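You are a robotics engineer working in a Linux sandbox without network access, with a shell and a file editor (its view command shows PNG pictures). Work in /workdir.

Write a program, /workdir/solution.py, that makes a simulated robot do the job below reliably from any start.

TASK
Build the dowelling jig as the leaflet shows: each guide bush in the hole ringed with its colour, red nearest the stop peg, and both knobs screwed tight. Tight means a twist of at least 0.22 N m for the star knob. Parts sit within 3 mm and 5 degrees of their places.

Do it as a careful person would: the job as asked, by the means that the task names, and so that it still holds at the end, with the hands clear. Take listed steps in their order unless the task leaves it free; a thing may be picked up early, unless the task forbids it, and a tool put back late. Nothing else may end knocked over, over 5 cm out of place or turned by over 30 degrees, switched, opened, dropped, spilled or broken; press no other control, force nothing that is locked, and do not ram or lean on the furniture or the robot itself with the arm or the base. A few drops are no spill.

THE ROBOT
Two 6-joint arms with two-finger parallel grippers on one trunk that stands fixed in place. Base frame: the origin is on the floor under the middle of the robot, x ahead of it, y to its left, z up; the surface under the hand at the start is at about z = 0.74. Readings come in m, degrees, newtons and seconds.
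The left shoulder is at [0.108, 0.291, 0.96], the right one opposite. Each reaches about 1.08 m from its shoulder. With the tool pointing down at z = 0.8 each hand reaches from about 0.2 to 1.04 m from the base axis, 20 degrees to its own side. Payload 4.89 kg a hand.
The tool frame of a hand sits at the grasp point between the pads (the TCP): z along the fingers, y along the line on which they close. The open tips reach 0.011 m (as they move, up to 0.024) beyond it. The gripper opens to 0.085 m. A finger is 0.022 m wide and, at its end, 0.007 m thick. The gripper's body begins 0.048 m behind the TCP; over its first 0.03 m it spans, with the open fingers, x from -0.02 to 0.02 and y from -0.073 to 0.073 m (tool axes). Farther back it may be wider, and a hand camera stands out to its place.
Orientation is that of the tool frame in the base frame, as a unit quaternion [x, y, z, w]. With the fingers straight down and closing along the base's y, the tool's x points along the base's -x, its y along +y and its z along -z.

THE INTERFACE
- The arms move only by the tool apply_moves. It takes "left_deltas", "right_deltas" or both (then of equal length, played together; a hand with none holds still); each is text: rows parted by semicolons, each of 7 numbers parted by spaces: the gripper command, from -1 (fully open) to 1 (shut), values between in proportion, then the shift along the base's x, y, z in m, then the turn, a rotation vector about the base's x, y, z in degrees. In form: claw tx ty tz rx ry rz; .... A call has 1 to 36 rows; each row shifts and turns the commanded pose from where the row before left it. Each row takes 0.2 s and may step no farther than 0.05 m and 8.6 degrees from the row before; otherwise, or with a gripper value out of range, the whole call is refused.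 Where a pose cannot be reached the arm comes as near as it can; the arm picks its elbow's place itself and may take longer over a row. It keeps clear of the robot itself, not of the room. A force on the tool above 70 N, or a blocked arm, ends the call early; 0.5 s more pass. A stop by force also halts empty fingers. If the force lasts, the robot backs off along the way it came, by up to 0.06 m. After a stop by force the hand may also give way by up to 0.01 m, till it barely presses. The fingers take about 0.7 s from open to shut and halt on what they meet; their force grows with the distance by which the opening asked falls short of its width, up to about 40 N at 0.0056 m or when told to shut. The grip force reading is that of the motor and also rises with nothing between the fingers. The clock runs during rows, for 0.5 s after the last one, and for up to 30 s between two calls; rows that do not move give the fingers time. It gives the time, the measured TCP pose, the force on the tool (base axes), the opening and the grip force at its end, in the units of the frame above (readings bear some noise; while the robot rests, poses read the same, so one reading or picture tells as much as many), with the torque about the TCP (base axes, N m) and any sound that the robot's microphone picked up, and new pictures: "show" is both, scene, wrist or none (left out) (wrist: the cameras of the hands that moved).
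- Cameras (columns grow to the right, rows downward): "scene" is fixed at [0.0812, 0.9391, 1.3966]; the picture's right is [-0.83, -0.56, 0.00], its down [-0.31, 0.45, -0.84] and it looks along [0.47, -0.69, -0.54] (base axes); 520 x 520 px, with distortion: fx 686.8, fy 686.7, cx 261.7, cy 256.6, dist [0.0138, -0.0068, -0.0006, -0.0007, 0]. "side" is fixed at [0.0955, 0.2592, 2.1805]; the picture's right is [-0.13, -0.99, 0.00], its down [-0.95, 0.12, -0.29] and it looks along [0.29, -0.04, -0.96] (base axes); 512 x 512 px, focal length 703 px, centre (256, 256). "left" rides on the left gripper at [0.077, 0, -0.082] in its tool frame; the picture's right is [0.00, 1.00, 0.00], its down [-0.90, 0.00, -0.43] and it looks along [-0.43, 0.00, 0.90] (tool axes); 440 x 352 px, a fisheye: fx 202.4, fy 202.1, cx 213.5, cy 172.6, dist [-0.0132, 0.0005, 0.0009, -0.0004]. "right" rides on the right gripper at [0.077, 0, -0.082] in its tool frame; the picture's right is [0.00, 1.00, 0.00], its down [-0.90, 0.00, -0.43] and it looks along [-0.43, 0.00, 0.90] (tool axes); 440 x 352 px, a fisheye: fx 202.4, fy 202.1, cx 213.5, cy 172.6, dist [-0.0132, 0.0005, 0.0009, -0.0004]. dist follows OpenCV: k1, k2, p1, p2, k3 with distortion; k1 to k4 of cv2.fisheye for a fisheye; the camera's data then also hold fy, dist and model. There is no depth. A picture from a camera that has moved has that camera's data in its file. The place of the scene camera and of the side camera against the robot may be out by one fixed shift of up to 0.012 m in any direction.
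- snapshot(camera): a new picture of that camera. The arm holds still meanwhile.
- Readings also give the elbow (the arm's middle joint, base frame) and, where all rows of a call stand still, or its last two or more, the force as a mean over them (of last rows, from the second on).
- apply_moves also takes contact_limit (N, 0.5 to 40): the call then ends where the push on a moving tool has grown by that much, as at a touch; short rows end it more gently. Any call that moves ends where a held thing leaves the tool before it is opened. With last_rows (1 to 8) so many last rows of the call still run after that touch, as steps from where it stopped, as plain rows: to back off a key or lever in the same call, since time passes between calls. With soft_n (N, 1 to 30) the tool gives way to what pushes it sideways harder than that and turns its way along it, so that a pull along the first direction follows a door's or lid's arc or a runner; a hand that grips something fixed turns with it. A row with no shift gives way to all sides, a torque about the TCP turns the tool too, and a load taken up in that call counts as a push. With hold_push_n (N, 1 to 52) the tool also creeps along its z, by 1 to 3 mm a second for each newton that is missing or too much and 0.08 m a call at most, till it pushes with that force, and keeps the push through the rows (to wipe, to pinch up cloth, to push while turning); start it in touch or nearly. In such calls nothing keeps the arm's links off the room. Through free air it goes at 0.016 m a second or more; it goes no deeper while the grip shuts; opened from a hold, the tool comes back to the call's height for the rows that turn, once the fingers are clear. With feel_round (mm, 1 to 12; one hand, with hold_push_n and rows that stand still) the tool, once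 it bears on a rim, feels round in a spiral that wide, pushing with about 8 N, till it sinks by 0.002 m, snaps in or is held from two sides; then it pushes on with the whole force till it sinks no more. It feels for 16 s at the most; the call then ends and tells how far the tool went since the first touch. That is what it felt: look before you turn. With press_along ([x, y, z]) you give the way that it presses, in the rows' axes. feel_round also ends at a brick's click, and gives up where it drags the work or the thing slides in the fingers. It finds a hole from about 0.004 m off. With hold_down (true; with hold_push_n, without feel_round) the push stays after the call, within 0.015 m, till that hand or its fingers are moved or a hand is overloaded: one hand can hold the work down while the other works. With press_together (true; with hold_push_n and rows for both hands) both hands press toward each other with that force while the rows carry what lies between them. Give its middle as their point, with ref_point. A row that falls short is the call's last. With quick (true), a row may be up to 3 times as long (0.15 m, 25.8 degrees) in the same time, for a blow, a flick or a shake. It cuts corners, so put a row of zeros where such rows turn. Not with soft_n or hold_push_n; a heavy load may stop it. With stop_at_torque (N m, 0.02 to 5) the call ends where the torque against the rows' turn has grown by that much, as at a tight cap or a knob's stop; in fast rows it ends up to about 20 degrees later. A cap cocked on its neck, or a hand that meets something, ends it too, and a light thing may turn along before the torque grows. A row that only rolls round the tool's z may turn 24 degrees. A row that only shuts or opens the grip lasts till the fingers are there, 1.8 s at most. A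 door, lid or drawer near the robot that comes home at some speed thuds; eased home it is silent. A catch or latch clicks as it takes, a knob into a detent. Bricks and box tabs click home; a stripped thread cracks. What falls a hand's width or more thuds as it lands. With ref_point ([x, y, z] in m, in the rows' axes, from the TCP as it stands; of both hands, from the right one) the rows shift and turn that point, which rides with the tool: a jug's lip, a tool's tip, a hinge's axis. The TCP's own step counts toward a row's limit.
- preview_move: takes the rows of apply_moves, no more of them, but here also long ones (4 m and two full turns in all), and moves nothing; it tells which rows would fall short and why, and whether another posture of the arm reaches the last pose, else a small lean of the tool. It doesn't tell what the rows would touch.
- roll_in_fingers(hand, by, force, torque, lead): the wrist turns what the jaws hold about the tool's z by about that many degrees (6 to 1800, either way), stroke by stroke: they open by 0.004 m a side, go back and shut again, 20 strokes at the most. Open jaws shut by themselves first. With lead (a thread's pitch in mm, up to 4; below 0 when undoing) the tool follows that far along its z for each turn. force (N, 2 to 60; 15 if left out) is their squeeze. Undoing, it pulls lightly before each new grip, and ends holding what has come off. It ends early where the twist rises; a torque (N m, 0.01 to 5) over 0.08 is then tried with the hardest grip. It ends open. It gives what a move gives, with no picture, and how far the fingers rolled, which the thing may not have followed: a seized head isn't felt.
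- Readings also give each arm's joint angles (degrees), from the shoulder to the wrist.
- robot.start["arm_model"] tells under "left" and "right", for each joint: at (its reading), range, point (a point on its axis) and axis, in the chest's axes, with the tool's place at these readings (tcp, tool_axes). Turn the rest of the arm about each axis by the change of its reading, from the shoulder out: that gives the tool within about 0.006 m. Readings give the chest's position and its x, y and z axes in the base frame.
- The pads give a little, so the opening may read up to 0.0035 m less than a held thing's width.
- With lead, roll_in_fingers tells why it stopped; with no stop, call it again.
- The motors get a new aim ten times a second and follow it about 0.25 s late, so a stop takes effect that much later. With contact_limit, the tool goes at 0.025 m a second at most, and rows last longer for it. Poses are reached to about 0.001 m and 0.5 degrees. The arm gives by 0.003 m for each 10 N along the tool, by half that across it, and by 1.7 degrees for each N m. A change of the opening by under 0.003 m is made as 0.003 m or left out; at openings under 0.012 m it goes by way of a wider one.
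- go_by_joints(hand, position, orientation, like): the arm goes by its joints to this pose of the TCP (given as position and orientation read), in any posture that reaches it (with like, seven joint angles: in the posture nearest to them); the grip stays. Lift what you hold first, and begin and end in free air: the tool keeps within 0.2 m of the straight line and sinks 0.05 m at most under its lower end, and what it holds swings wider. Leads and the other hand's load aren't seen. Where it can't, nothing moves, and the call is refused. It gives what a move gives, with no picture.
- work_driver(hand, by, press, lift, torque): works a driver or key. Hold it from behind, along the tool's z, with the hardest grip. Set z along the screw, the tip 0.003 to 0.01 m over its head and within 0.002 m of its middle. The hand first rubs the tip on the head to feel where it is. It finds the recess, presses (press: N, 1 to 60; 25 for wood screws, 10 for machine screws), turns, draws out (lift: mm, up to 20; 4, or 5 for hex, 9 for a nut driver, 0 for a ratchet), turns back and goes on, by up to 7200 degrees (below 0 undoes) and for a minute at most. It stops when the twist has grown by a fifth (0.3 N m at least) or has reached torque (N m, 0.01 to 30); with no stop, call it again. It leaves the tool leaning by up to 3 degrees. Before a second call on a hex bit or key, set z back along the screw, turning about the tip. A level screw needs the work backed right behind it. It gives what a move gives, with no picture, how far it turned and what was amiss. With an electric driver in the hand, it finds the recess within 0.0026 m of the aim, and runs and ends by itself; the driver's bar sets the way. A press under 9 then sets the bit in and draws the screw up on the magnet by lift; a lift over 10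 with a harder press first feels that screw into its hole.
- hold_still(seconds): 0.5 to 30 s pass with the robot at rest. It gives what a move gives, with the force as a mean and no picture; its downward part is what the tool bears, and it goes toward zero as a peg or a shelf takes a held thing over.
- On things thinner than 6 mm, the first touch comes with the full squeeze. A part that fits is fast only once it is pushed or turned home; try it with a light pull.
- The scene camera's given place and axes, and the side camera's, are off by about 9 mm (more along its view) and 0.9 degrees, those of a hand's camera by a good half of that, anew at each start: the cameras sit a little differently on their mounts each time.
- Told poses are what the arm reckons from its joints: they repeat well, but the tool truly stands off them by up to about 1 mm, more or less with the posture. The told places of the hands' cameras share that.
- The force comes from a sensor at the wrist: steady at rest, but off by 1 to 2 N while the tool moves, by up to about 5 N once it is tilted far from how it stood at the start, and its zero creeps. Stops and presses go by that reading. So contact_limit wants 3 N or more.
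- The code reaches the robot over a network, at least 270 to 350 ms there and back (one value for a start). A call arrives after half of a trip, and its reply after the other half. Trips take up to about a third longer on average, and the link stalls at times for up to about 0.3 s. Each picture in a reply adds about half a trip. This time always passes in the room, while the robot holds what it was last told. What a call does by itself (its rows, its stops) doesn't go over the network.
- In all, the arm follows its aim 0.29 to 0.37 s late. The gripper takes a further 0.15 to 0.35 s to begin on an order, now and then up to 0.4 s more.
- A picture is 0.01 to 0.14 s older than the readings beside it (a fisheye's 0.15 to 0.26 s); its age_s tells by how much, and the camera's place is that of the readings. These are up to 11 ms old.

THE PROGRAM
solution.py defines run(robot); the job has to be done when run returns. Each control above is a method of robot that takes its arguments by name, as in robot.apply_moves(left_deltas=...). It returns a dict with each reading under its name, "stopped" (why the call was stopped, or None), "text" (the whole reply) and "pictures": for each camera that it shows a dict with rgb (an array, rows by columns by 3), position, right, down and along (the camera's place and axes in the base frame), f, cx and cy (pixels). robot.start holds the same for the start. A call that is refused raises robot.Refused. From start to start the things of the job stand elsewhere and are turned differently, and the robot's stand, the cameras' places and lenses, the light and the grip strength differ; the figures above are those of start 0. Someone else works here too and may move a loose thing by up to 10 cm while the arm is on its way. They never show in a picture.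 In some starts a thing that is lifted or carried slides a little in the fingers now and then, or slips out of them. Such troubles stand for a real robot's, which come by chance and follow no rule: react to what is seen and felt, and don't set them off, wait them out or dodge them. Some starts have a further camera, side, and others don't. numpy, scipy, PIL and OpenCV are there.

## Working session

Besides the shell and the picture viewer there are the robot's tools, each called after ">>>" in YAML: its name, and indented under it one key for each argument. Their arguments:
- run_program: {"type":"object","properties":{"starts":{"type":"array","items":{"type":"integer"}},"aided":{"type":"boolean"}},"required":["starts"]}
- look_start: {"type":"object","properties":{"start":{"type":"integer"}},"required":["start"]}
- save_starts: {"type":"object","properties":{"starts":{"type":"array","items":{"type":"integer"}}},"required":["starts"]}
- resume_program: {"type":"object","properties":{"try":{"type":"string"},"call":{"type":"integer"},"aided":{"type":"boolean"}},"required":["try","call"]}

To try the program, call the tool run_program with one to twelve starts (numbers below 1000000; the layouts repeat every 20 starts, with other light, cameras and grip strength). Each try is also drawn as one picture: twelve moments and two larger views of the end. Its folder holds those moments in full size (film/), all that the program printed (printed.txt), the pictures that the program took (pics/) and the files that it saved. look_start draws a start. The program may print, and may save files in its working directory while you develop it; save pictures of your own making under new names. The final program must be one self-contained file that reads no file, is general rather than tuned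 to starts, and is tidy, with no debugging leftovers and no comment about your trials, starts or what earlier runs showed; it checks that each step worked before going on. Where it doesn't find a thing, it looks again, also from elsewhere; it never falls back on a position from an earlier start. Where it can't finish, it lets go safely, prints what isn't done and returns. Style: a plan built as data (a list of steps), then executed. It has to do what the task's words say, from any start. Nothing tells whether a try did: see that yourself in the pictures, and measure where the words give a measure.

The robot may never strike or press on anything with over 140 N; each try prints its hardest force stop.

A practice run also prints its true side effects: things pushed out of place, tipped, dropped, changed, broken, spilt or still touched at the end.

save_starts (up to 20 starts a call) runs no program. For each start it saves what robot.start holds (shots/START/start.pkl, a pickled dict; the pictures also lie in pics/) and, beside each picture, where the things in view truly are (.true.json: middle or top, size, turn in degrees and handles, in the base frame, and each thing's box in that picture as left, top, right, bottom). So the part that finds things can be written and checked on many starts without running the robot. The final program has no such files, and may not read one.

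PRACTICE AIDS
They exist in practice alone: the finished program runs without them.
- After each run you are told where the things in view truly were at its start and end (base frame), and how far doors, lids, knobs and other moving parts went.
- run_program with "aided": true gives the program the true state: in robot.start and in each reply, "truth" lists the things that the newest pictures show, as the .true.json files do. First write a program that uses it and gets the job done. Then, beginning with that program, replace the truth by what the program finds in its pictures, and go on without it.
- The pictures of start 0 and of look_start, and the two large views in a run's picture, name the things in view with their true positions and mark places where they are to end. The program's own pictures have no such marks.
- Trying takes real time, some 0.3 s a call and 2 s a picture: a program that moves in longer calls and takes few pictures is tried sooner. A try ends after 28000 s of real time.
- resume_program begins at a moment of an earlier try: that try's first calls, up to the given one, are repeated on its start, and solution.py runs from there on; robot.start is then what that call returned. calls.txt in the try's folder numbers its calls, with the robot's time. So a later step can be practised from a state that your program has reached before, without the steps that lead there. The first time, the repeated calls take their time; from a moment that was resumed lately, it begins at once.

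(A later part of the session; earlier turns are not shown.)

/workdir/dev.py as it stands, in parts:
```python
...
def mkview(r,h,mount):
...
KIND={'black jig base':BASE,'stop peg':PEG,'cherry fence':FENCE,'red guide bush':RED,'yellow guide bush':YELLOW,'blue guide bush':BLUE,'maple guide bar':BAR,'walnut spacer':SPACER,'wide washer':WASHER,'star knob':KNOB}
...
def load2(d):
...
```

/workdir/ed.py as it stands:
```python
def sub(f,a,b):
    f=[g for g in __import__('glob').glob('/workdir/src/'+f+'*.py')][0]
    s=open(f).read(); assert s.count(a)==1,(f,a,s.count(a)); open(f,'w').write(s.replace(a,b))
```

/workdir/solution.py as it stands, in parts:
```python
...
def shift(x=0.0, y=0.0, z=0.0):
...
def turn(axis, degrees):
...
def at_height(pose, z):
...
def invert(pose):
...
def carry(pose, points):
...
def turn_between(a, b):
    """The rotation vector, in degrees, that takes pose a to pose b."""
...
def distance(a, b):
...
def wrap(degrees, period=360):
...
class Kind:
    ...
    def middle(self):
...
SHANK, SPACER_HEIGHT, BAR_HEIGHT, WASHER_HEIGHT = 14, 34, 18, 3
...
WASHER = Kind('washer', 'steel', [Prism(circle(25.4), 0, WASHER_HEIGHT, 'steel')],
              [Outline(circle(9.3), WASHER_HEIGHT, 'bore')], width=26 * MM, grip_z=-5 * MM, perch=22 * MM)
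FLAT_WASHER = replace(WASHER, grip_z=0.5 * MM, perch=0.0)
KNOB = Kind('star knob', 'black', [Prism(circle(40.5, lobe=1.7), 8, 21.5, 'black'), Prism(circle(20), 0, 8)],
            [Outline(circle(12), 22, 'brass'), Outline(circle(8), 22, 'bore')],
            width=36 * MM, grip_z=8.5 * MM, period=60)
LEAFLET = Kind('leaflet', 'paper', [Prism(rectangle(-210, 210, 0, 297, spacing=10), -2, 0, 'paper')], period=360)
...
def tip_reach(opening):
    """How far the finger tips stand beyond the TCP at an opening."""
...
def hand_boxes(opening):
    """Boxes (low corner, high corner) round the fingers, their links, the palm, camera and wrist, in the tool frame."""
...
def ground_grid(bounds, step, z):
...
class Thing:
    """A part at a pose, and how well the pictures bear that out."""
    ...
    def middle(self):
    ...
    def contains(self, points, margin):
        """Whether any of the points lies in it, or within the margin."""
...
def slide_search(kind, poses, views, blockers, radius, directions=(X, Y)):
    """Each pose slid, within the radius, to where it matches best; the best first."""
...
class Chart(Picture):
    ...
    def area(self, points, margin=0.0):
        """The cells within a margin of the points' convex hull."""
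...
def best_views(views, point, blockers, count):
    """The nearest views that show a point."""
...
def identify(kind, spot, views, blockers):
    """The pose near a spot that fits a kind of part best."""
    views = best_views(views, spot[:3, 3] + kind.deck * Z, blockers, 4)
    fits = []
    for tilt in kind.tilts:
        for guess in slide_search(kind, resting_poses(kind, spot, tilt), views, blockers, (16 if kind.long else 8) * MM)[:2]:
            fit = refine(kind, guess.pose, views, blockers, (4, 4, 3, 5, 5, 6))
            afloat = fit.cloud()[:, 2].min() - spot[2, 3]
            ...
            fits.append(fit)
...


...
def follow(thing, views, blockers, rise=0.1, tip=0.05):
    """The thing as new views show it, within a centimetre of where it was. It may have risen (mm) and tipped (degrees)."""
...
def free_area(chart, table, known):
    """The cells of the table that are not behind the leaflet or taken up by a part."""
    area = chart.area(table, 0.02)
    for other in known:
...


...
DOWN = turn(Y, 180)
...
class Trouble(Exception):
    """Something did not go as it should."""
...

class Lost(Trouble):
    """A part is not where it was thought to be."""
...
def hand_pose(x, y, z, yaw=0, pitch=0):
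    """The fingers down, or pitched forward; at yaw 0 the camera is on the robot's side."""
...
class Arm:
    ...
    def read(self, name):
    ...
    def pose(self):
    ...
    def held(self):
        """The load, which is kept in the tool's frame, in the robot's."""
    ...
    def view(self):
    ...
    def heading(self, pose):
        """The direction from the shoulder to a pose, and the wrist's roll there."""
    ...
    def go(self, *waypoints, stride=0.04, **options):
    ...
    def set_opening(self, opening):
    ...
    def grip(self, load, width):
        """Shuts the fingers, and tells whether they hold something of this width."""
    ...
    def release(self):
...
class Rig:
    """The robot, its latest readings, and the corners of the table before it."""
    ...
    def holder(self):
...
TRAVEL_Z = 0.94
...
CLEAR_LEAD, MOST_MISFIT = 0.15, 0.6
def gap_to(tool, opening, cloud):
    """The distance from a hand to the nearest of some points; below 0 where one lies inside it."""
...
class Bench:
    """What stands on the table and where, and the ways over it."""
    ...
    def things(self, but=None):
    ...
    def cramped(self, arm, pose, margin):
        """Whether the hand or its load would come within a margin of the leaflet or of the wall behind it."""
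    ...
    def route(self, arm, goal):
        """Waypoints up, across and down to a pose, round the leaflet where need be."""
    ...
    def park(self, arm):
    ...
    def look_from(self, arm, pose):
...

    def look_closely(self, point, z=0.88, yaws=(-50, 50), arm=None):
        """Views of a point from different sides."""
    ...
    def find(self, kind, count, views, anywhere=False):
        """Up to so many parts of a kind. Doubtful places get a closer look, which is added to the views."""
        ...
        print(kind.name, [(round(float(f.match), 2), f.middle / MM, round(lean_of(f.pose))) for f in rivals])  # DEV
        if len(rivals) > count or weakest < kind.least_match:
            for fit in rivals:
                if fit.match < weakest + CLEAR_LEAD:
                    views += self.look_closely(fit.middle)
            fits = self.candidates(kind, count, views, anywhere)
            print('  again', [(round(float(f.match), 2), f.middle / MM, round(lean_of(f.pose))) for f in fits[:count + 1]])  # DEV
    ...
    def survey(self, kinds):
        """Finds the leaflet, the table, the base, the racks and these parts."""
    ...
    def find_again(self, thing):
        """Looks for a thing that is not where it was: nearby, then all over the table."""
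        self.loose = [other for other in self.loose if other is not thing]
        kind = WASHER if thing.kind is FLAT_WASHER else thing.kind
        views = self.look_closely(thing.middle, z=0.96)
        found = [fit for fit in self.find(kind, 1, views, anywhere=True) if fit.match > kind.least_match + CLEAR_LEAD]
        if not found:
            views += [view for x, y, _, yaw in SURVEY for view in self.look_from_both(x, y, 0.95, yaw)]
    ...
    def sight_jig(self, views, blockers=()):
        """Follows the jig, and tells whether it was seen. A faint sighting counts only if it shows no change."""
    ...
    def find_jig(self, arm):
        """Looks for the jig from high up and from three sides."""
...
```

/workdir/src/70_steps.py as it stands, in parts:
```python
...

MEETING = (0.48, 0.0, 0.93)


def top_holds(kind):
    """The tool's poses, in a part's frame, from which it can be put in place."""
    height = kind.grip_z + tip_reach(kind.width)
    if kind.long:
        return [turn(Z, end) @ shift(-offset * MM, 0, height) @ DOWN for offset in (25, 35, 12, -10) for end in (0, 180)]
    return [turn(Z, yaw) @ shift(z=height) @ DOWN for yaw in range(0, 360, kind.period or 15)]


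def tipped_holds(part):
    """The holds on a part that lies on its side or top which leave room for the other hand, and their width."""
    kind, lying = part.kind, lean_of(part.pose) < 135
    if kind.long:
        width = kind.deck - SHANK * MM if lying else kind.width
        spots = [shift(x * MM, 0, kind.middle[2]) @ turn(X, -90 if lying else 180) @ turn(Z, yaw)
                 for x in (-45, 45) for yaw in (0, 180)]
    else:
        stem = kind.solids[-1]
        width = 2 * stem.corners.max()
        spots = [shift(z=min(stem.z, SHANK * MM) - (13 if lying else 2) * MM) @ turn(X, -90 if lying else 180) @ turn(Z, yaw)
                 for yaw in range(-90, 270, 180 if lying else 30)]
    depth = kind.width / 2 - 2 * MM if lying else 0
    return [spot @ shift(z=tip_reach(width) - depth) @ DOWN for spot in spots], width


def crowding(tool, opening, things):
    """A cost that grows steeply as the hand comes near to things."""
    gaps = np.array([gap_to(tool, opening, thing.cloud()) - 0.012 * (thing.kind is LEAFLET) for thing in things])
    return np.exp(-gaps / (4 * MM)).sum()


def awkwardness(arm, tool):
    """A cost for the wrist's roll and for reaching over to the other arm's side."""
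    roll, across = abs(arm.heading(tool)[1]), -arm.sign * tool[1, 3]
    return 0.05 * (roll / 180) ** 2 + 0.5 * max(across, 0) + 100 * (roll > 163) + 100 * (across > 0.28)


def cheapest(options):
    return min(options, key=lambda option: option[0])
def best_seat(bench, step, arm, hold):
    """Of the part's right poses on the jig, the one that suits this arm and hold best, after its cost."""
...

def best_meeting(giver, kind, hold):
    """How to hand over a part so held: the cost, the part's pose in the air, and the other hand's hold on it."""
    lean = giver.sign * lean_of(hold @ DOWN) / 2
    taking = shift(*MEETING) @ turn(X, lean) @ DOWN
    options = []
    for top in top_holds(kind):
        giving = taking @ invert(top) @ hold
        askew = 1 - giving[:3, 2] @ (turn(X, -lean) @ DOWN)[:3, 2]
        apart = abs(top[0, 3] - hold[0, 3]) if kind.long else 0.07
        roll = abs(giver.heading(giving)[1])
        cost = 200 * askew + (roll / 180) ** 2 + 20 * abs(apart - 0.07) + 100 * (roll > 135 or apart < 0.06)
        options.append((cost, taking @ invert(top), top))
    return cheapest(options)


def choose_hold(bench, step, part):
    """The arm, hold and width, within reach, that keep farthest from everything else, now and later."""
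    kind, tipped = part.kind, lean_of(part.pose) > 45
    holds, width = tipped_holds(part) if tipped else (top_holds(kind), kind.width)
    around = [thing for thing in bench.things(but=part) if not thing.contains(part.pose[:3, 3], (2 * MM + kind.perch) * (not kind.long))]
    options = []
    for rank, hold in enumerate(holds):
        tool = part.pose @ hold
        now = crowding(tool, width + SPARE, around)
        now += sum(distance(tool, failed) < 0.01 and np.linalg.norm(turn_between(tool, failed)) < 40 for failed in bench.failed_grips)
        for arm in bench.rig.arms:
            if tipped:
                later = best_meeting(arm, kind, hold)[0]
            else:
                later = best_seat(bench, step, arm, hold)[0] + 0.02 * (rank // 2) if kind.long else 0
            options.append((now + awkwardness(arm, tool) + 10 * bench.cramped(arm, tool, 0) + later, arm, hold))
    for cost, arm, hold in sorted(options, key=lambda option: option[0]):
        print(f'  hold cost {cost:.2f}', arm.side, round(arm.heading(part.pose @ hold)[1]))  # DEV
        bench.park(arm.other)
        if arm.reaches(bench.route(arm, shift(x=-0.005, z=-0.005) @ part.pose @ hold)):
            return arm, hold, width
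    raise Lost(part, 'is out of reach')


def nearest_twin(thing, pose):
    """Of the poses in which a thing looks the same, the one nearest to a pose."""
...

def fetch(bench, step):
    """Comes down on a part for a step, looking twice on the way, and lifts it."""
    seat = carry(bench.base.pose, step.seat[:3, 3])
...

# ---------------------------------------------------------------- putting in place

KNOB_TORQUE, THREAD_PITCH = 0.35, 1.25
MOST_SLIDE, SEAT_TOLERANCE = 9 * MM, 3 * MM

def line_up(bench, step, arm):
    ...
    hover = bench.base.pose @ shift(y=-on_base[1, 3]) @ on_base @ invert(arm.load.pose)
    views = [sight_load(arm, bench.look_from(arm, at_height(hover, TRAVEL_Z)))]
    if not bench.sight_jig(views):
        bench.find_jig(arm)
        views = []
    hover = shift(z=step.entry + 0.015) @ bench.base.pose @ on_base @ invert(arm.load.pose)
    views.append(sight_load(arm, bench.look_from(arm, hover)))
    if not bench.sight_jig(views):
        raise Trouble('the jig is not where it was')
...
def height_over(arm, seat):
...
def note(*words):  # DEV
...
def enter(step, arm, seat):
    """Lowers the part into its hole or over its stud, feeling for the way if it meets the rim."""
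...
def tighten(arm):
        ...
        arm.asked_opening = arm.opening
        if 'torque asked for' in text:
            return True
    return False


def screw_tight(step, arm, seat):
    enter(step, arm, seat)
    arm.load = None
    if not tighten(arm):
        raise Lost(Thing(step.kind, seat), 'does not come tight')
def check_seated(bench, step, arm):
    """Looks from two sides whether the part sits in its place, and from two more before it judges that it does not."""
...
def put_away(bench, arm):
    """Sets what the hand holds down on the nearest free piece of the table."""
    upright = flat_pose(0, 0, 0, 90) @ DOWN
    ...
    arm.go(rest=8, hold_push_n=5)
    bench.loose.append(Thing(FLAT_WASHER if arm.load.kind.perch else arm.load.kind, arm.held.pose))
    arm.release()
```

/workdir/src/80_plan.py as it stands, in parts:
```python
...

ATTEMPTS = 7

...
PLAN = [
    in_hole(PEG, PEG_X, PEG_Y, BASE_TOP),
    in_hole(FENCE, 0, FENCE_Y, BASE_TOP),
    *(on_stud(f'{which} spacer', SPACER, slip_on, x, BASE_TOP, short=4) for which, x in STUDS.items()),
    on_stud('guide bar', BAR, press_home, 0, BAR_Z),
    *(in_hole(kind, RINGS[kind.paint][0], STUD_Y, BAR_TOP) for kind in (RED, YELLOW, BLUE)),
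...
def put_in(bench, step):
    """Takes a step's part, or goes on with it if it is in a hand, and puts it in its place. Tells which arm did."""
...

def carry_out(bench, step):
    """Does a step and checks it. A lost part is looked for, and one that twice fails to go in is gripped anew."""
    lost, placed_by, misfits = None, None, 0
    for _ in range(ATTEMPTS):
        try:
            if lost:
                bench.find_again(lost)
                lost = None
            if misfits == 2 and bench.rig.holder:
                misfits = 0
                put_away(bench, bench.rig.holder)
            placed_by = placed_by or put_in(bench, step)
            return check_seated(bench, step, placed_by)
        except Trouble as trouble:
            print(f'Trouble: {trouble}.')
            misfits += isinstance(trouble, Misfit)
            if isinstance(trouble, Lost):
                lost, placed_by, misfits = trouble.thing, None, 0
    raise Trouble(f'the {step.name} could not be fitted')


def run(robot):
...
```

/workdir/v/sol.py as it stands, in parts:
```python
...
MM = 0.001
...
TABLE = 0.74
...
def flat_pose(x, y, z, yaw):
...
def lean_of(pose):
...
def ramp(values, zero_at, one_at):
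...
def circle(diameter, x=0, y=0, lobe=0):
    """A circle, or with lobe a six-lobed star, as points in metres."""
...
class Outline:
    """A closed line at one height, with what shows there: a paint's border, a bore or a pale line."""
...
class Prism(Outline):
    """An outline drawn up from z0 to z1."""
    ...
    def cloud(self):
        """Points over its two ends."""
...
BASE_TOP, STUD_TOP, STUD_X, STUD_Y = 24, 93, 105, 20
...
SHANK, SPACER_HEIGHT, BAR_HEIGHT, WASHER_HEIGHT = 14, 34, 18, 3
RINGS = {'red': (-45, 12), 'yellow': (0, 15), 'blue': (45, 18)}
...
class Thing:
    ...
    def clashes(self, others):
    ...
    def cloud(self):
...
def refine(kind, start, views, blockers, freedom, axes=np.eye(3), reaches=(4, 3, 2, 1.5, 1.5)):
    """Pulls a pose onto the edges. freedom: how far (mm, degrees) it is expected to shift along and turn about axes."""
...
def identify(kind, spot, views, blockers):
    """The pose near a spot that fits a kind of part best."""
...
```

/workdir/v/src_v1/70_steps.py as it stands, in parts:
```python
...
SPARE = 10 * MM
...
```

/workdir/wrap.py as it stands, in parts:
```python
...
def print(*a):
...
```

View /workdir/v/m.png

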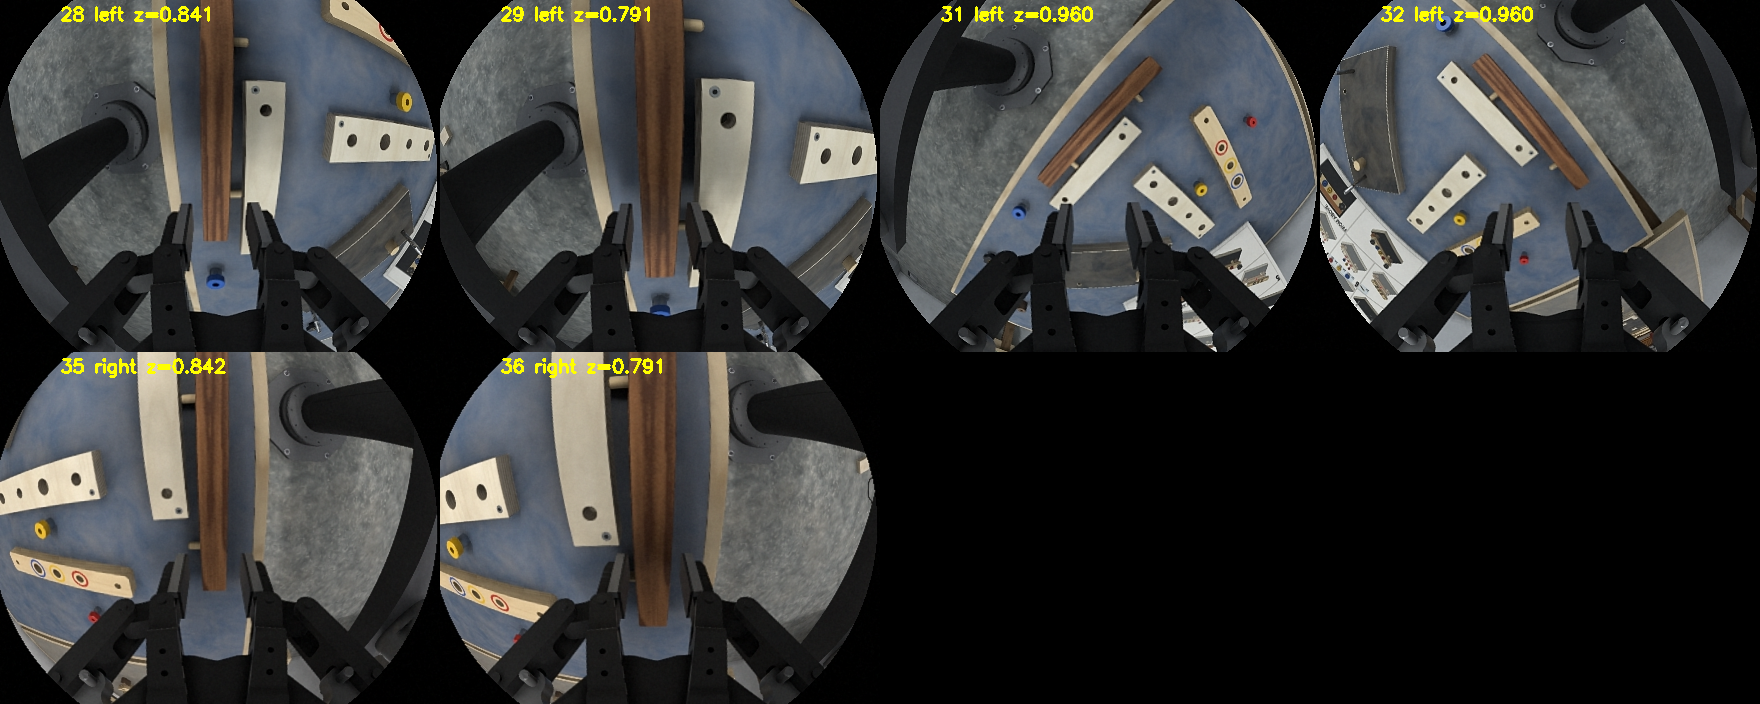

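```bash
cd /workdir && cat > t21.py <<'E'
import glob,re,sys,collections,numpy as np
D=collections.defaultdict(list)
for f in sorted(sum([glob.glob(f'runs/{p}*/out.txt') for p in sys.argv[2:]],[])):
    k=None
    for l in open(f):
        m=re.match(r'^([A-Z ]+) \d+ [\d.]+$',l)
        if m: k=m[1].split()[-1]
        if l.startswith('  '+sys.argv[1]+' '): D[k].append(float(l.split()[1]))
for k,v in D.items(): print(k,len(v),np.sort(v)[:8],np.median(v))
E
python3 t21.py load 012 013 014; python3 t21.py seen 012 013 014;  python3 t21.py placed 012 013 014
```

```text
PEG 45 [0.38 0.46 0.47 0.49 0.5  0.5  0.52 0.55] 0.81
FENCE 42 [0.44 0.48 0.48 0.5  0.53 0.55 0.56 0.57] 0.765
SPACER 78 [0.39 0.4  0.41 0.43 0.44 0.44 0.45 0.46] 0.61
BAR 38 [0.76 0.76 0.78 0.78 0.79 0.82 0.82 0.82] 0.86
BUSH 114 [0.46 0.49 0.5  0.5  0.51 0.52 0.53 0.55] 0.755
WASHER 76 [0.35 0.4  0.41 0.42 0.43 0.43 0.43 0.44] 0.6
KNOB 82 [0.23 0.24 0.27 0.29 0.47 0.48 0.49 0.5 ] 0.64
PEG 58 [0.   0.74 0.81 0.85 0.86 0.87 0.88 0.89] 0.97
FENCE 54 [0.49 0.57 0.57 0.58 0.58 0.59 0.59 0.6 ] 0.82
SPACER 99 [0.04 0.04 0.28 0.3  0.31 0.32 0.33 0.34] 0.64
BAR 38 [0.76 0.77 0.77 0.77 0.78 0.78 0.81 0.81] 0.89
BUSH 118 [0.02 0.77 0.77 0.78 0.78 0.8  0.8  0.81] 0.89
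WASHER 77 [0.   0.49 0.53 0.53 0.54 0.54 0.55 0.55] 0.8
KNOB 86 [0.   0.42 0.48 0.48 0.51 0.51 0.52 0.54] 0.62
PEG 21 [0.81 0.82 0.82 0.83 0.83 0.83 0.83 0.83] 0.83
FENCE 21 [0.48 0.62 0.64 0.64 0.69 0.7  0.72 0.74] 0.76
SPACER 39 [0.46 0.46 0.48 0.48 0.51 0.53 0.55 0.56] 0.62
BAR 19 [0.69 0.71 0.71 0.75 0.79 0.81 0.84 0.86] 0.86
BUSH 57 [0.46 0.47 0.47 0.47 0.47 0.47 0.47 0.48] 0.53
WASHER 38 [0.69 0.69 0.7  0.71 0.71 0.71 0.71 0.71] 0.73
KNOB 36 [0.44 0.48 0.48 0.48 0.5  0.52 0.53 0.54] 0.59
```

```bash
cd /workdir && python3 - <<'E'
from ed import sub
# kinds
sub('10','''           [Outline(circle(9, x), BAR_HEIGHT, 'bore') for x in (-STUD_X, STUD_X)]
           + [Outline(circle(hole, x), BAR_HEIGHT, 'bore') for x, hole in RINGS.values()]
''','''           [Outline(circle(hole, x), z, 'bore') for x, hole in [(-STUD_X, 9), (STUD_X, 9), *RINGS.values()] for z in (0, BAR_HEIGHT)]
''')
sub('10','width=38 * MM, grip_z=3.5 * MM, period=360)','width=38 * MM, grip_z=3.5 * MM, period=360, tilts=(0, 90, 180))')
sub('10',''''black'), Prism(circle(20), 0, 8)],
            [Outline(circle(12), 22, 'brass'), Outline(circle(8), 22, 'bore')],
            width=36 * MM, grip_z=8.5 * MM, period=60)''',''''black'), Prism(circle(20), 0, 8, 'black')],
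            [Outline(circle(size), z, signal) for size, signal in ((12, 'brass'), (8, 'bore')) for z in (0, 22)],
            width=36 * MM, grip_z=3.5 * MM, period=60, tilts=(0, 46, 90, 180))''')
sub('40','''yaws = np.arange(0, 360, 20) if tilt == 90 else''','''yaws = np.arange(0, 360, 20) if tilt % 180 else''')
E
cat > t22.py <<'E'
from dev import *
sol.print=lambda *a:0
# per-tilt matches for the thing nearest the hand: t22.py RUN name i,j  i,j ...
_,_,M,L=load2(sys.argv[1]); name=sys.argv[2]; kind=KIND[name]
for grp in sys.argv[3:]:
    V=[mkview(L[i][2],h,M[h]) for i in map(int,grp.split(',')) for h in L[i][2]['pictures']]
    t=min([t for t in L[int(grp.split(',')[0])][2]['truth'] if t['name']==name],key=lambda t:np.linalg.norm(t['centre']-V[0].tool[:3,3]))
    spot=flat_pose(t['centre'][0]+0.002,t['centre'][1]-0.002,TABLE,t['yaw'])
    fits=[identify(replace(kind,tilts=(k,)),spot,V,[]) for k in kind.tilts]
    print(grp,t['tilt'],[(round(float(f.match),2),round(lean_of(f.pose))) for f in fits])
E
python3 t22.py 014_start118 'star knob' 181,182 198,199 193 194 202 175 176; python3 t22.py 014_start114 'star knob' 185 186 208 209
```

```text
181,182 180 [(0.52, 1), (0.34, 45), (0.33, 91), (0.61, 176)]
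198,199 180 [(0.67, 3), (0.49, 46), (0.21, 91), (0.61, 178)]
193 180 [(0.7, 4), (0.43, 41), (0.23, 91), (0.73, 178)]
194 180 [(0.58, 5), (0.26, 46), (0.4, 89), (0.6, 176)]
202 180 [(0.61, 5), (0.29, 44), (0.43, 86), (0.6, 175)]
175 0 [(0.61, 1), (0.5, 45), (0.23, 89), (0.49, 179)]
176 0 [(0.63, 1), (0.4, 47), (0.28, 87), (0.44, 179)]
185 0 [(0.66, 1), (0.47, 45), (0.27, 89), (0.49, 179)]
186 0 [(0.65, 1), (0.42, 46), (0.23, 86), (0.42, 179)]
208 0 [(0.74, 1), (0.5, 46), (0.24, 90), (0.55, 178)]
209 0 [(0.67, 1), (0.5, 47), (0.23, 89), (0.48, 179)]
```

```bash
cd /workdir && python3 - <<'E'
from ed import sub
sub('40','''            fit = refine(kind, guess.pose, views, blockers, (4, 4, 3, 5, 5, 6))
            afloat = fit.cloud()[:, 2].min() - spot[2, 3]
            fit.match -= 0.06 * (tilt != 0) + 0.2 * ramp(abs(afloat), 3 * MM, 12 * MM) * (afloat < 0 or not kind.long)
            fit.match *= not fit.clashes(blockers)
            fits.append(fit)
''','''            for freedom, doubt in (((4, 4, 0.1, 0.2, 0.2, 6), 0), ((4, 4, 3, 5, 5, 6), 0.04 if kind.long else 0.15)):
                fit = refine(kind, guess.pose, views, blockers, freedom)
                afloat = fit.cloud()[:, 2].min() - spot[2, 3]
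                fit.match -= doubt + 0.2 * ramp(abs(afloat), 3 * MM, 12 * MM) * (afloat < 0 or not kind.long)
                fit.match *= not fit.clashes(blockers)
                fits.append(fit)
''')
E
python3 t22.py 014_start118 'star knob' 181,182 198,199 193 194 202 175 176; python3 t22.py 014_start114 'star knob' 185 186 208 209
(OMP_NUM_THREADS=1 python3 t4.py 012_start8{0,1,9} 012_start91 014_start11{5,9} > v/o1.txt 2>&1 & sleep 2; OMP_NUM_THREADS=1 python3 t4.py 013_start1{04,05,06,07,10,13} > v/o2.txt 2>&1; wait); cat v/o1.txt v/o2.txt | sed 's/leaf.*base/base/; s/racks[^b]*blue/blue/'
```

```text
181,182 180 [(0.51, 0), (0.4, 46), (0.4, 90), (0.6, 180)]
198,199 180 [(0.65, 0), (0.54, 46), (0.24, 90), (0.66, 180)]
193 180 [(0.66, 0), (0.46, 46), (0.29, 90), (0.78, 180)]
194 180 [(0.54, 0), (0.33, 46), (0.44, 90), (0.61, 180)]
202 180 [(0.55, 0), (0.33, 46), (0.44, 90), (0.57, 180)]
175 0 [(0.6, 0), (0.54, 46), (0.28, 90), (0.55, 180)]
176 0 [(0.6, 0), (0.47, 46), (0.31, 90), (0.49, 180)]
185 0 [(0.63, 0), (0.52, 46), (0.33, 90), (0.55, 180)]
186 0 [(0.62, 0), (0.46, 46), (0.28, 90), (0.48, 180)]
208 0 [(0.74, 0), (0.55, 46), (0.31, 90), (0.61, 180)]
209 0 [(0.67, 0), (0.52, 46), (0.32, 90), (0.53, 180)]
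012_start80 base 0.58/0.17 guid 0.77!!(e1 l180/0 y0 [0.65 0.49 0.75])/0.35 fenc 0.85/0.35 red  0.73/- yell 0.98/0.20 blue 0.89/- wash 0.57 0.49/0.34 spac 0.77 0.62/0.35 star 0.68 0.64/0.23 stop 0.94/0.68[0.92 0.7 ] 46s
012_start81 base 0.51/0.15 guid 0.86!!(e2 l180/0 y0 [0.63 0.29 0.75])/0.37 fenc 0.84/0.41 red  0.86/- yell 0.97/0.25 blue 0.93/- wash 0.68 0.64/0.36 spac 0.68 0.60/0.47[ 0.56 -0.65] star 0.72 0.65/0.22 stop 0.90/0.73[0.99 0.55] 51s
012_start89 base 0.50/0.21 guid 0.85!!(e1 l180/0 y1 [0.6  0.38 0.75])/0.27 fenc 0.83/0.41 red  0.74/- yell 0.95/0.26 blue 0.84/- wash 0.71 0.66/0.35 spac 0.69 0.61/0.18 star 0.64 0.53/0.18 stop 0.91/0.73[0.94 0.55] 49s
012_start91 base 0.53/0.18 guid 0.67!!(e1 l180/0 y0 [0.81 0.44 0.75])/0.29 fenc 0.89/0.33 red  0.76/- yell 0.89!!(e2 l0/9 y0 [0.64 0.36 0.75])/0.19 blue 0.92/- wash 0.61 0.55/0.34 spac 0.64 0.58/0.30 star 0.60 0.54/0.19 stop 0.79/0.68[0.95 0.7 ] 51s
014_start115 base 0.61/0.45[ 0.56 -0.69] guid 0.87!!(e0 l180/0 y0 [0.67 0.25 0.75])/0.32 fenc 0.88/0.42 red  0.89/- yell 0.97/0.27 blue 0.93/- wash 0.74 0.70/0.32 spac 0.74 0.69/0.19 star 0.68 0.64/0.20 stop 0.95/0.48[0.63 0.12] 52s
014_start119 base 0.58/0.21 guid 0.82!!(e1 l180/0 y1 [0.62 0.47 0.75])/0.30 fenc 0.90/0.46 red  0.84/- yell 0.89/0.18 blue 0.90/- wash 0.56 0.49/0.33 spac 0.70 0.63/0.19 star 0.70 0.65/0.14 stop 0.91/0.67[0.39 0.62] 53s
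013_start104 base 0.62/0.07 guid 0.81!!(e1 l180/0 y0 [0.52 0.37 0.75])/0.28 fenc 0.94/0.32 red  0.78/- yell 0.85/0.23 blue 0.80/- wash 0.63 0.62/0.31 spac 0.74 0.73/0.20 star 0.72 0.67/0.17 stop 0.90/0.55[ 0.35 -0.61] 52s
013_start105 base 0.58/0.32 guid 0.79!!(e1 l180/0 y1 [0.65 0.3  0.75])/0.57[0.39 0.13] fenc 0.87/0.33 red  0.83/- yell 0.99/0.26 blue 0.88/- wash 0.74 0.73/0.29 spac 0.79 0.74/0.16 star 0.70 0.68/0.21 stop 0.93/0.65[0.95 0.5 ] 49s
013_start106 base 0.58/0.28 guid 0.83!!(e2 l180/0 y0 [0.65 0.43 0.75])/0.42 fenc 0.89/0.38 red  0.82/- yell 0.96/0.23 blue 0.87/- wash 0.69 0.62/0.30 spac 0.80 0.72/0.50[ 0.53 -0.6 ] star 0.64 0.60!!(e0 l0/0 y4 [0.71 0.11 0.75])/0.16 stop 0.91/0.69[ 0.52 -0.58] 46s
013_start107 base 0.51/0.14 guid 0.90!!(e1 l180/0 y0 [0.68 0.37 0.75])/0.48[0.34 0.05] fenc 0.83/0.48 red  0.87/- yell 0.96/0.20 blue 0.87/- wash 0.39 0.31/0.31 spac 0.61 0.55/0.33 star 0.71 0.65/0.19 stop 0.91/0.62[0.52 0.65] 50s
013_start110 base 0.58/0.20 guid 0.87!!(e0 l180/0 y0 [0.7  0.33 0.75])/0.45[0.35 0.15] fenc 0.85/0.33 red  0.84/- yell 0.96/0.33 blue 0.85/- wash 0.72 0.62/0.30 spac 0.78 0.72/0.35 star 0.74 0.71/0.20 stop 0.89/0.75[0.43 0.05] 50s
013_start113 base 0.46/0.19 guid 0.86!!(e1 l180/0 y0 [0.55 0.36 0.75])/0.43[0.34 0.15] fenc 0.81!!(e2 l0/7 y0 [ 0.39 -0.04  0.76])/0.31 red  0.73/- yell 0.95/0.29 blue 0.77/- wash 0.65 0.62/0.31 spac 0.62 0.60/0.23 star 0.67 0.67/0.13 stop 0.82/0.59[0.34 0.54] 53s
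```

```bash
cd /workdir && python3 - <<'E'
from ed import sub
sub('10','''           [Outline(circle(hole, x), z, 'bore') for x, hole in [(-STUD_X, 9), (STUD_X, 9), *RINGS.values()] for z in (0, BAR_HEIGHT)]
''','''           [Outline(circle(hole, x), BAR_HEIGHT, 'bore') for x, hole in [(-STUD_X, 9), (STUD_X, 9), *RINGS.values()]]
''')
sub('10','width=38 * MM, grip_z=3.5 * MM, period=360, tilts=(0, 90, 180))','width=38 * MM, grip_z=3.5 * MM, period=360)')
sub('40','''    """The pose near a spot that fits a kind of part best."""
    views = best_views(views, spot[:3, 3] + kind.deck * Z, blockers, 4)
''','''    """The pose near a spot that fits a kind of part best. A short part seldom leans, a long one may."""
    views = best_views(views, spot[:3, 3] + kind.deck * Z, blockers, 4)
    resting, leaning = (4, 4, 0.1, 0.2, 0.2, 6), (4, 4, 3, 5, 5, 6)
''')
sub('40','''in (((4, 4, 0.1, 0.2, 0.2, 6), 0), ((4, 4, 3, 5, 5, 6), 0.04 if kind.long else 0.15)):''','''in [(leaning, 0)] if kind.long else [(resting, 0), (leaning, 0.12)]:''')
sub('40','''fit.match -= doubt + 0.2''','''fit.match -= doubt + 0.04 * (tilt == 90) + 0.2''')
sub('40','area = chart.area(table, 0.02)','area = chart.area(table, 4 * MM)')

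sub('50','''class Lost(Trouble):''','''class Misheld(Trouble):
    """The part in the hand has shifted too far to be put in."""


class Lost(Trouble):''')

sub('60','''        if len(rivals) > count or weakest < kind.least_match:
            for fit in rivals:
                if fit.match < weakest + CLEAR_LEAD:
                    views += self.look_closely(fit.middle)
            fits''','''        unsure = len(rivals) > count or weakest < kind.least_match
        doubtful = [fit for fit in rivals if unsure and fit.match < weakest + CLEAR_LEAD or anywhere or lean_of(fit.pose) > 20]
        if doubtful:
            for fit in doubtful:
                views += self.look_closely(fit.middle, max(0.87, fit.middle[2] + 0.1), (-75, 75))
            fits''')
sub('60','''    def look_closely(self, point, z=0.88, yaws=(-50, 50), arm=None):''','''    def look_closely(self, point, z, yaws=(-50, 50), arm=None):''')
sub('60','''        """Looks for a thing that is not where it was: nearby, then all over the table."""
        self.loose = [other for other in self.loose if other is not thing]
        kind = WASHER if thing.kind is FLAT_WASHER else thing.kind
        views = self.look_closely(thing.middle, z=0.96)
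        found = [fit for fit in self.find(kind, 1, views, anywhere=True) if fit.match > kind.least_match + CLEAR_LEAD]
''','''        """Looks for a lost thing: nearby, on the studs, then all over the table."""
        self.loose = [other for other in self.loose if other is not thing]
        kind = WASHER if thing.kind is FLAT_WASHER else thing.kind
        views = self.look_closely(thing.middle, 0.96)
        found = [fit for fit in self.find(kind, 1, views, anywhere=True) if fit.match > kind.least_match + CLEAR_LEAD / 2]
        if not found and self.base.contains(thing.pose[:3, 3], MM):
            views += self.look_closely(thing.middle, 0.92, (-75, 75))
            fits = [follow(Thing(kind, shift(z=z * MM) @ thing.pose), views, self.things(), rise=3, tip=2) for z in range(0, 25, 6)]
            found = [fit for fit in sorted(fits, key=lambda fit: -fit.match)[:1] if fit.match > kind.least_match]
''')
s=open('src/70_steps.py').read()
a=s.index("MEETING = "); b=s.index("def crowding")
s=s[:a]+'''MEETING = (0.48, 0.0, 0.93)


@dataclass(eq=False)
class Hold:
    """The tool's pose in a part's frame, what the fingers span there, and a cost for being second best."""
    pose: np.ndarray
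    width: float
    cost: float = 0.0


def hold_at(spot, width, depth=0.0, cost=0.0):
    """The hold that comes down a spot's z axis until the finger tips are so deep."""
    return Hold(spot @ shift(z=tip_reach(width) - depth) @ DOWN, width, cost)


def top_holds(kind, tips):
    """The holds from which a part can be put in place, with the finger tips at this height of it."""
    if kind.long:
        return [hold_at(turn(Z, end) @ shift(-offset * MM, 0, tips), kind.width, cost=0.02 * rank)
                for rank, offset in enumerate((25, 35, 12, -10)) for end in (0, 180)]
    spans = {yaw: max(kind.width, np.ptp(kind.solids[0].corners @ turn(Z, yaw)[:2, 1]))
             for yaw in range(0, 360, kind.period // 2 or 15)}
    return [hold_at(turn(Z, yaw) @ shift(z=tips), span, cost=(span - kind.width) / (3 * MM)) for yaw, span in spans.items()]


def stem_length(kind):
    return min(kind.solids[-1].z, SHANK * MM)


def tipped_holds(part):
    """The holds on a part that lies on its side or top which leave room for the other hand."""
    kind, lying = part.kind, lean_of(part.pose) < 135
    facing = turn(X, -90 if lying else 180)
    if kind.long:
        width = kind.deck - SHANK * MM if lying else kind.width
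        return [hold_at(shift(x * MM, 0, kind.middle[2]) @ facing @ turn(Z, yaw), width, depth * MM, 0.4 * (abs(x) > 45) + 0.3 * (depth < 9))
                for x in (-97, -45, 45, 97) for yaw in (0, 180) for depth in (9, 1)[not lying:]]
    spot = shift(z=stem_length(kind) - (13 if lying else 2) * MM) @ facing
    return [hold_at(spot @ turn(Z, yaw), 2 * kind.solids[-1].corners.max(), (kind.width / 2 - 3 * MM) * lying)
            for yaw in range(-90, 270, 180 if lying else 30)]


'''+s[b:]
a=s.index("def crowding"); b=s.index("def awkwardness")
s=s[:a]+'''def crowding(tool, opening, things):
    """A cost that grows steeply as the hand comes near to things, or would meet the table."""
    gaps = np.array([gap_to(tool, opening, thing.cloud()) - 0.012 * (thing.kind is LEAFLET) for thing in things])
    lowest = tool[2, 3] + (hand_boxes(opening) * tool[2, :3]).min(1).sum(1).min()
    return np.exp(-gaps / (4 * MM)).sum() + max(TABLE - lowest, 0) / MM


'''+s[b:]
a=s.index("def best_meeting"); b=s.index("def nearest_twin")
s=s[:a]+'''def best_meeting(giver, kind, hold):
    """How to hand over a part so held: the cost, the part's pose in the air, and the other hand's hold on it.

    Hands that face each other meet higher up and aslant, which keeps both wrists bent.
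    """
    angle = lean_of(hold @ DOWN)
    place = shift(*MEETING) @ flat_pose(0, 0, 0.12 * (angle > 135), 25 * giver.sign * (angle > 135))
    taking, facing = (place @ turn(X, sign * giver.sign * angle / 2) @ DOWN for sign in (1, -1))
    options = []
    for top in top_holds(kind, max(kind.grip_z, stem_length(kind) + MM)):
        giving = taking @ invert(top.pose) @ hold
        askew = 1 - giving[:3, 2] @ facing[:3, 2]
        apart = abs(top.pose[0, 3] - hold[0, 3]) if kind.long else 0.07
        roll = abs(giver.heading(giving)[1])
        cost = 200 * askew + (roll / 180) ** 2 + 20 * abs(apart - 0.07) + 100 * (roll > 135 or apart < 0.06)
        options.append((cost + top.cost, taking @ invert(top.pose), top))
    return cheapest(options)


def choose_hold(bench, step, part):
    """The arm, hold and opening, within reach, that keep farthest from everything else, now and later."""
    kind, tipped = part.kind, lean_of(part.pose) > TIPPED
    foot = np.r_[part.middle[:2], part.cloud()[:, 2].min()]
    around = [thing for thing in bench.things(but=part) if not thing.contains(foot, 2 * MM + kind.perch)]
    options = []
    for hold in tipped_holds(part) if tipped else top_holds(kind, kind.grip_z):
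        tool = part.pose @ hold.pose
        now, opening = cheapest([(crowding(tool, hold.width + spare, around) + 0.15 * (spare < SPARE), hold.width + spare)
                                 for spare in (SPARE, SPARE / 2)])
        now += sum(distance(tool, failed) < 5 * MM and np.linalg.norm(turn_between(tool, failed)) < 40 for failed in bench.failed_grips)
        for arm in bench.rig.arms:
            if tipped:
                later = best_meeting(arm, kind, hold.pose)[0]
            else:
                later = best_seat(bench, step, arm, hold.pose)[0] if kind.long else 0
            options.append((hold.cost + now + awkwardness(arm, tool) + 10 * bench.cramped(arm, tool, 0) + later, arm, hold, opening))
    for cost, arm, hold, opening in sorted(options, key=lambda option: option[0]):
        print(f'  hold cost {cost:.2f}', arm.side, round(arm.heading(part.pose @ hold.pose)[1]), hold.pose[:3, 3] / MM, round(opening / MM))  # DEV
        bench.park(arm.other)
        if arm.reaches(bench.route(arm, shift(x=-0.005, z=-0.005) @ part.pose @ hold.pose)):
            return arm, hold, opening
    raise Lost(part, 'is out of reach')


'''+s[b:]
a=s.index("def fetch"); b=s.index("# ---------------------------------------------------------------- putting in place")
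s=s[:a]+'''def take_hold(bench, step):
    """Comes down on a part for a step, looking twice on the way, and grips it."""
    seat = carry(bench.base.pose, step.seat[:3, 3])
    parts = [thing for thing in bench.loose if thing.kind.name == step.kind.name]
    part = min(parts, key=lambda thing: np.linalg.norm(thing.middle - seat))
    arm, hold, arm.asked_opening = choose_hold(bench, step, part)
    clear = part.cloud()[:, 2].max() + 5 * MM - carry(part.pose @ hold.pose, tip_reach(hold.width) * Z)[2]
    for look, back in ((partial(bench.look_from, arm), clear + 0.05), (arm.look, clear)):
        seen = follow(part, [look(part.pose @ hold.pose @ shift(z=-back))], bench.things(but=part))
        print(f'  seen {seen.match:.2f}', (seen.middle - part.middle)[:2] / MM, round(lean_of(seen.pose)))  # DEV
        if seen.match < part.kind.least_match * (0.6 if np.linalg.norm(seen.middle - part.middle) < 2 * MM else 1):
            raise Lost(part, 'is not where it was')
        part.pose = nearest_twin(seen, part.pose)
    tool = part.pose @ hold.pose
    arm.go(tool, stride=0.004, contact_limit=5)
    note('at', (invert(tool) @ arm.pose)[:3, 3] / MM, arm.rig.reading['stopped'])  # DEV
    miss = carry(invert(arm.pose), tool[:3, 3])
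    if np.linalg.norm(miss) > 3 * MM or not arm.grip(Thing(part.kind, shift(*miss * (1, 0, 1)) @ invert(hold.pose)), hold.width):
        bench.failed_grips.append(tool)
        raise Lost(part, 'could not be gripped')
    bench.loose.remove(part)


def lift(arm):
    part = arm.held
    if arm.go(shift(z=0.02) @ arm.pose, stride=0.005, rest=0, contact_limit=8):
        arm.release()
        raise Lost(part, 'does not come free')


def sight_load(arm, view):
    """Measures how the part lies in the fingers, and tells how well it showed. A short one slides only along them."""
    kind, axes = arm.load.kind, view.tool[:3, :3]
    view.held = []
    guess = slide_search(kind, [arm.held.pose], [view], [], 7 * MM, directions=[axes[:, 0 if kind.long else 2]])[0]
    freedom, reaches = ((2, 0.4, 1.5, 0.3, 3, 1), (5, 3, 2, 1.5)) if kind.long else ((0.5, 0.4, 2.5, 0.3, 0.5, 3), (2, 1.5, 1.5))
    seen = refine(kind, guess.pose, [view], [], freedom, axes, reaches)
    load = Thing(kind, invert(view.tool) @ seen.pose)
    print(f'  load {seen.match:.2f}', (load.middle - arm.load.middle) / MM, turn_between(arm.load.pose, load.pose), arm.opening)  # DEV
    if seen.match > kind.least_match:
        arm.load = load
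    view.held = [arm.held]
    return seen.match


def hand_over(bench, giver):
    """Passes a tipped part to the other hand, which takes it from its top."""
    taker, kind = giver.other, giver.load.kind
    _, in_air, top = best_meeting(giver, kind, invert(giver.load.pose))
    sight_load(giver, bench.look_from(giver, in_air @ invert(giver.load.pose)))
    taking = giver.held.pose @ top.pose
    taker.asked_opening = top.width + SPARE
    taker.go(*bench.route(taker, taking @ shift(z=-0.1)), taking @ shift(z=-0.04), show='wrist')  # DEV show
    taker.go(taking, stride=0.004, contact_limit=5, show='both')  # DEV show
    note('meet', (invert(taking) @ taker.pose)[:3, 3] / MM, turn_between(taking, taker.pose), bench.rig.reading['stopped'], giver.read('joint angles'), taker.read('joint angles'))  # DEV
    taken = distance(taker.pose, taking) < 3 * MM and taker.grip(Thing(kind, invert(top.pose)), top.width)
    if taken:
        giver.release()
    empty = giver if taken else taker
    empty.go(empty.pose @ shift(z=-0.1), stride=0.02)
    if not taken:
        raise Misheld(f'the {kind.name} could not be handed over')


'''+s[b:]
s=s.replace("MEETING = (0.48, 0.0, 0.93)\n","MEETING = (0.48, 0.0, 0.93)\nTIPPED = 60\n")
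open('src/70_steps.py','w').write(s)
sub('70','''    views = [sight_load(arm, bench.look_from(arm, at_height(hover, TRAVEL_Z)))]
    if not bench.sight_jig(views):
        bench.find_jig(arm)
        views = []
    hover = shift(z=step.entry + 0.015) @ bench.base.pose @ on_base @ invert(arm.load.pose)
    views.append(sight_load(arm, bench.look_from(arm, hover)))
    if not''','''    views = [bench.look_from(arm, at_height(hover, TRAVEL_Z))]
    first_match = sight_load(arm, views[0])
    if not bench.sight_jig(views):
        bench.find_jig(arm)
        views = []
    views.append(bench.look_from(arm, shift(z=step.entry + 0.015) @ bench.base.pose @ on_base @ invert(arm.load.pose)))
    last_match = sight_load(arm, views[-1])
    if last_match < min(LEAST_LOAD_MATCH, 0.7 * first_match) or max(first_match, last_match) < LEAST_LOAD_MATCH:
        raise Misheld(f'the {step.name} has shifted in the fingers')
    if not''')
sub('70','MOST_SLIDE, SEAT_TOLERANCE = 9 * MM, 3 * MM','MOST_SLIDE, SEAT_TOLERANCE, LEAST_LOAD_MATCH = 9 * MM, 3 * MM, 0.33')
sub('70','''        if 'torque asked for' in text:
            return True
    return False
''','''        if 'torque asked for' in text or 'nothing' in text:
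            break
    return 'torque asked for' in text
''')
sub('70','''def screw_tight(step, arm, seat):
    enter(step, arm, seat)
''','''def screw_tight(step, arm, seat):
    if height_over(arm, seat) > step.entry - 4 * MM:
        enter(step, arm, seat)
''')
sub('70','''    """Sets what the hand holds down on the nearest free piece of the table."""''','''    """Sets what the hand holds down on the nearest free piece of the table, and gives it as it was let go."""''')
sub('70','''    bench.loose.append(Thing(FLAT_WASHER if arm.load.kind.perch else arm.load.kind, arm.held.pose))
    arm.release()
''','''    part = arm.held
    arm.release()
    return part
''')
sub('80','''        fetch(bench, step)
    if lean_of(DOWN @ rig.holder.load.pose) > 45:''','''        take_hold(bench, step)
        seat = bench.base.pose @ step.seat
        if step.kind is KNOB and distance(rig.holder.held.pose, seat) < step.entry - 4 * MM:
            arm = rig.holder
            screw_tight(step, arm, seat)
            return arm
        lift(rig.holder)
    if lean_of(DOWN @ rig.holder.load.pose) > TIPPED:''')
s=open('src/80_plan.py').read()
a=s.index("def carry_out"); b=s.index("def run")
s=s[:a]+'''def carry_out(bench, step):
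    """Does a step and checks it. A lost part is looked for; one that is held badly or twice fails to go in is gripped anew."""
    lost, placed_by, misfits = None, None, 0
    for _ in range(ATTEMPTS):
        try:
            if misfits >= 2:
                lost, misfits = put_away(bench, bench.rig.holder), 0
            if lost:
                bench.find_again(lost)
                lost = None
            placed_by = placed_by or put_in(bench, step)
            return check_seated(bench, step, placed_by)
        except Trouble as trouble:
            print(f'Trouble: {trouble}.')
            misfits += {Misfit: 1, Misheld: 2}.get(type(trouble), 0)
            if isinstance(trouble, Lost):
                lost, placed_by, misfits = trouble.thing, None, 0
    raise Trouble(f'the {step.name} could not be fitted')


'''+s[b:]
s=s.replace('ATTEMPTS = 7','ATTEMPTS = 9')
open('src/80_plan.py','w').write(s)
E
cat > chaos.py <<'E'

# ---- dev: drop practice
import random as _rnd
def _drop(bench, arm, rng, spin=True):
    k = arm.load.kind
    opts = []
    for spot in ground_grid((0.5, 0.66, -0.42, 0.43), 0.03, TABLE).reshape(-1, 3):
        gap = min(np.linalg.norm(t.cloud()[:, :2] - spot[:2], axis=1).min() for t in bench.things())
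        opts.append((-gap + 0.03 * rng.random() + 9 * (arm.sign * spot[1] < -0.1), spot))
    x, y, _ = cheapest(opts)[1]
    bench.park(arm.other)
    tool = hand_pose(x, y, rng.uniform(0.83, 0.88), rng.uniform(-60, 60), rng.uniform(-40, 10) * (not k.long))
    arm.go(*bench.route(arm, tool))
    part = arm.held; arm.load = None; arm.set_opening(0.07)
    return part
def _truth(name, near):
    for _, _, r in _L.log[::-1]:
        c = [t for t in r.get('truth', []) if name.split()[-1] in t['name'] and name.split()[0] in t['name']] if r['pictures'] else []
        if c:
            t = min(c, key=lambda t: np.linalg.norm(np.array(t['centre']) - near)); return np.array(t['centre']) / MM, t['tilt']
def _run(robot):
    bench = Bench(Rig(robot)); rng = _rnd.Random(int(robot.start['left_position'][0] * 1e4))
    bench.survey([step.kind for step in PLAN])
    for i in CHAOS:
        step = PLAN[i]; print(step.name.upper(), len(robot.log), bench.rig.reading['t'])
        try:
            if not bench.rig.holder:
                take_hold(bench, step); lift(bench.rig.holder)
            if lean_of(DOWN @ bench.rig.holder.load.pose) > TIPPED: hand_over(bench, bench.rig.holder)
            lost = _drop(bench, bench.rig.holder, rng)
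            for attempt in range(3):
                try:
                    bench.find_again(lost); part = bench.loose[-1]
                    print('FOUND', step.kind.name, round(part.match, 2), part.middle / MM, round(lean_of(part.pose)), 'true', _truth(step.kind.name, part.middle))
                    others = [t for t in bench.loose if t is not part and t.kind.name == part.kind.name]
                    for t in others: t.kind = replace(t.kind, name='x' + t.kind.name)
                    try: take_hold(bench, step)
                    finally:
                        for t in others: t.kind = step.kind
                    lift(bench.rig.holder)
                    if lean_of(DOWN @ bench.rig.holder.load.pose) > TIPPED: hand_over(bench, bench.rig.holder)
                    arm = bench.rig.holder
                    sight_load(arm, bench.look_from(arm, hand_pose(0.5, arm.sign * 0.2, 0.94)))
                    c, tilt = _truth(step.kind.name, arm.pose[:3, 3])
                    print('HELD', step.kind.name, 'err', carry(invert(arm.pose), c * MM) / MM - carry(arm.load.pose, step.kind.deck / 2 * Z) / MM, 'tilt', tilt)
                    break
                except Lost as e: print(f'Trouble: {e}.'); lost = e.thing
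                except Misheld as e: print(f'Trouble: {e}.'); lost = put_away(bench, bench.rig.holder)
            if bench.rig.holder and (CHAOS + [None])[CHAOS.index(i) + 1] != i:
                bench.find_again(put_away(bench, bench.rig.holder)); part = bench.loose[-1]
                print('PUT', step.kind.name, round(lean_of(part.pose)), 'true', _truth(step.kind.name, part.middle))
        except Trouble as e:
            print(f'Trouble: (outer) {e}.')
            if bench.rig.holder: put_away(bench, bench.rig.holder)
    print('done')
E
cat > buildc.sh <<'E'
cd /workdir; cat src/[0-9]*.py wrap.py chaos.py > solution.py; echo "CHAOS = $1" >> solution.py; python3 -c "import solution"
E
bash buildc.sh "[10,11,5,7,2,0,8]"; cat fake.py | head -30
```

```text
# dry run: kinematic robot, pictures from a recorded survey, to catch coding slips
from dev import *
import solution
class Replay:
    Refused=Exception
    def __init__(s,d):
        s.L=readlog(d); s.start=s.L[0][2]; s.i=0
    def __getattr__(s,n):
        def f(**kw):
            s.i+=1
            if s.i>=len(s.L) or s.L[s.i][0]!=n: raise SystemExit(f'log ends at {s.i} {n} {kw}')
            return s.L[s.i][2]
        return f
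if __name__=='__main__': solution.run(Replay(sys.argv[1]))
```

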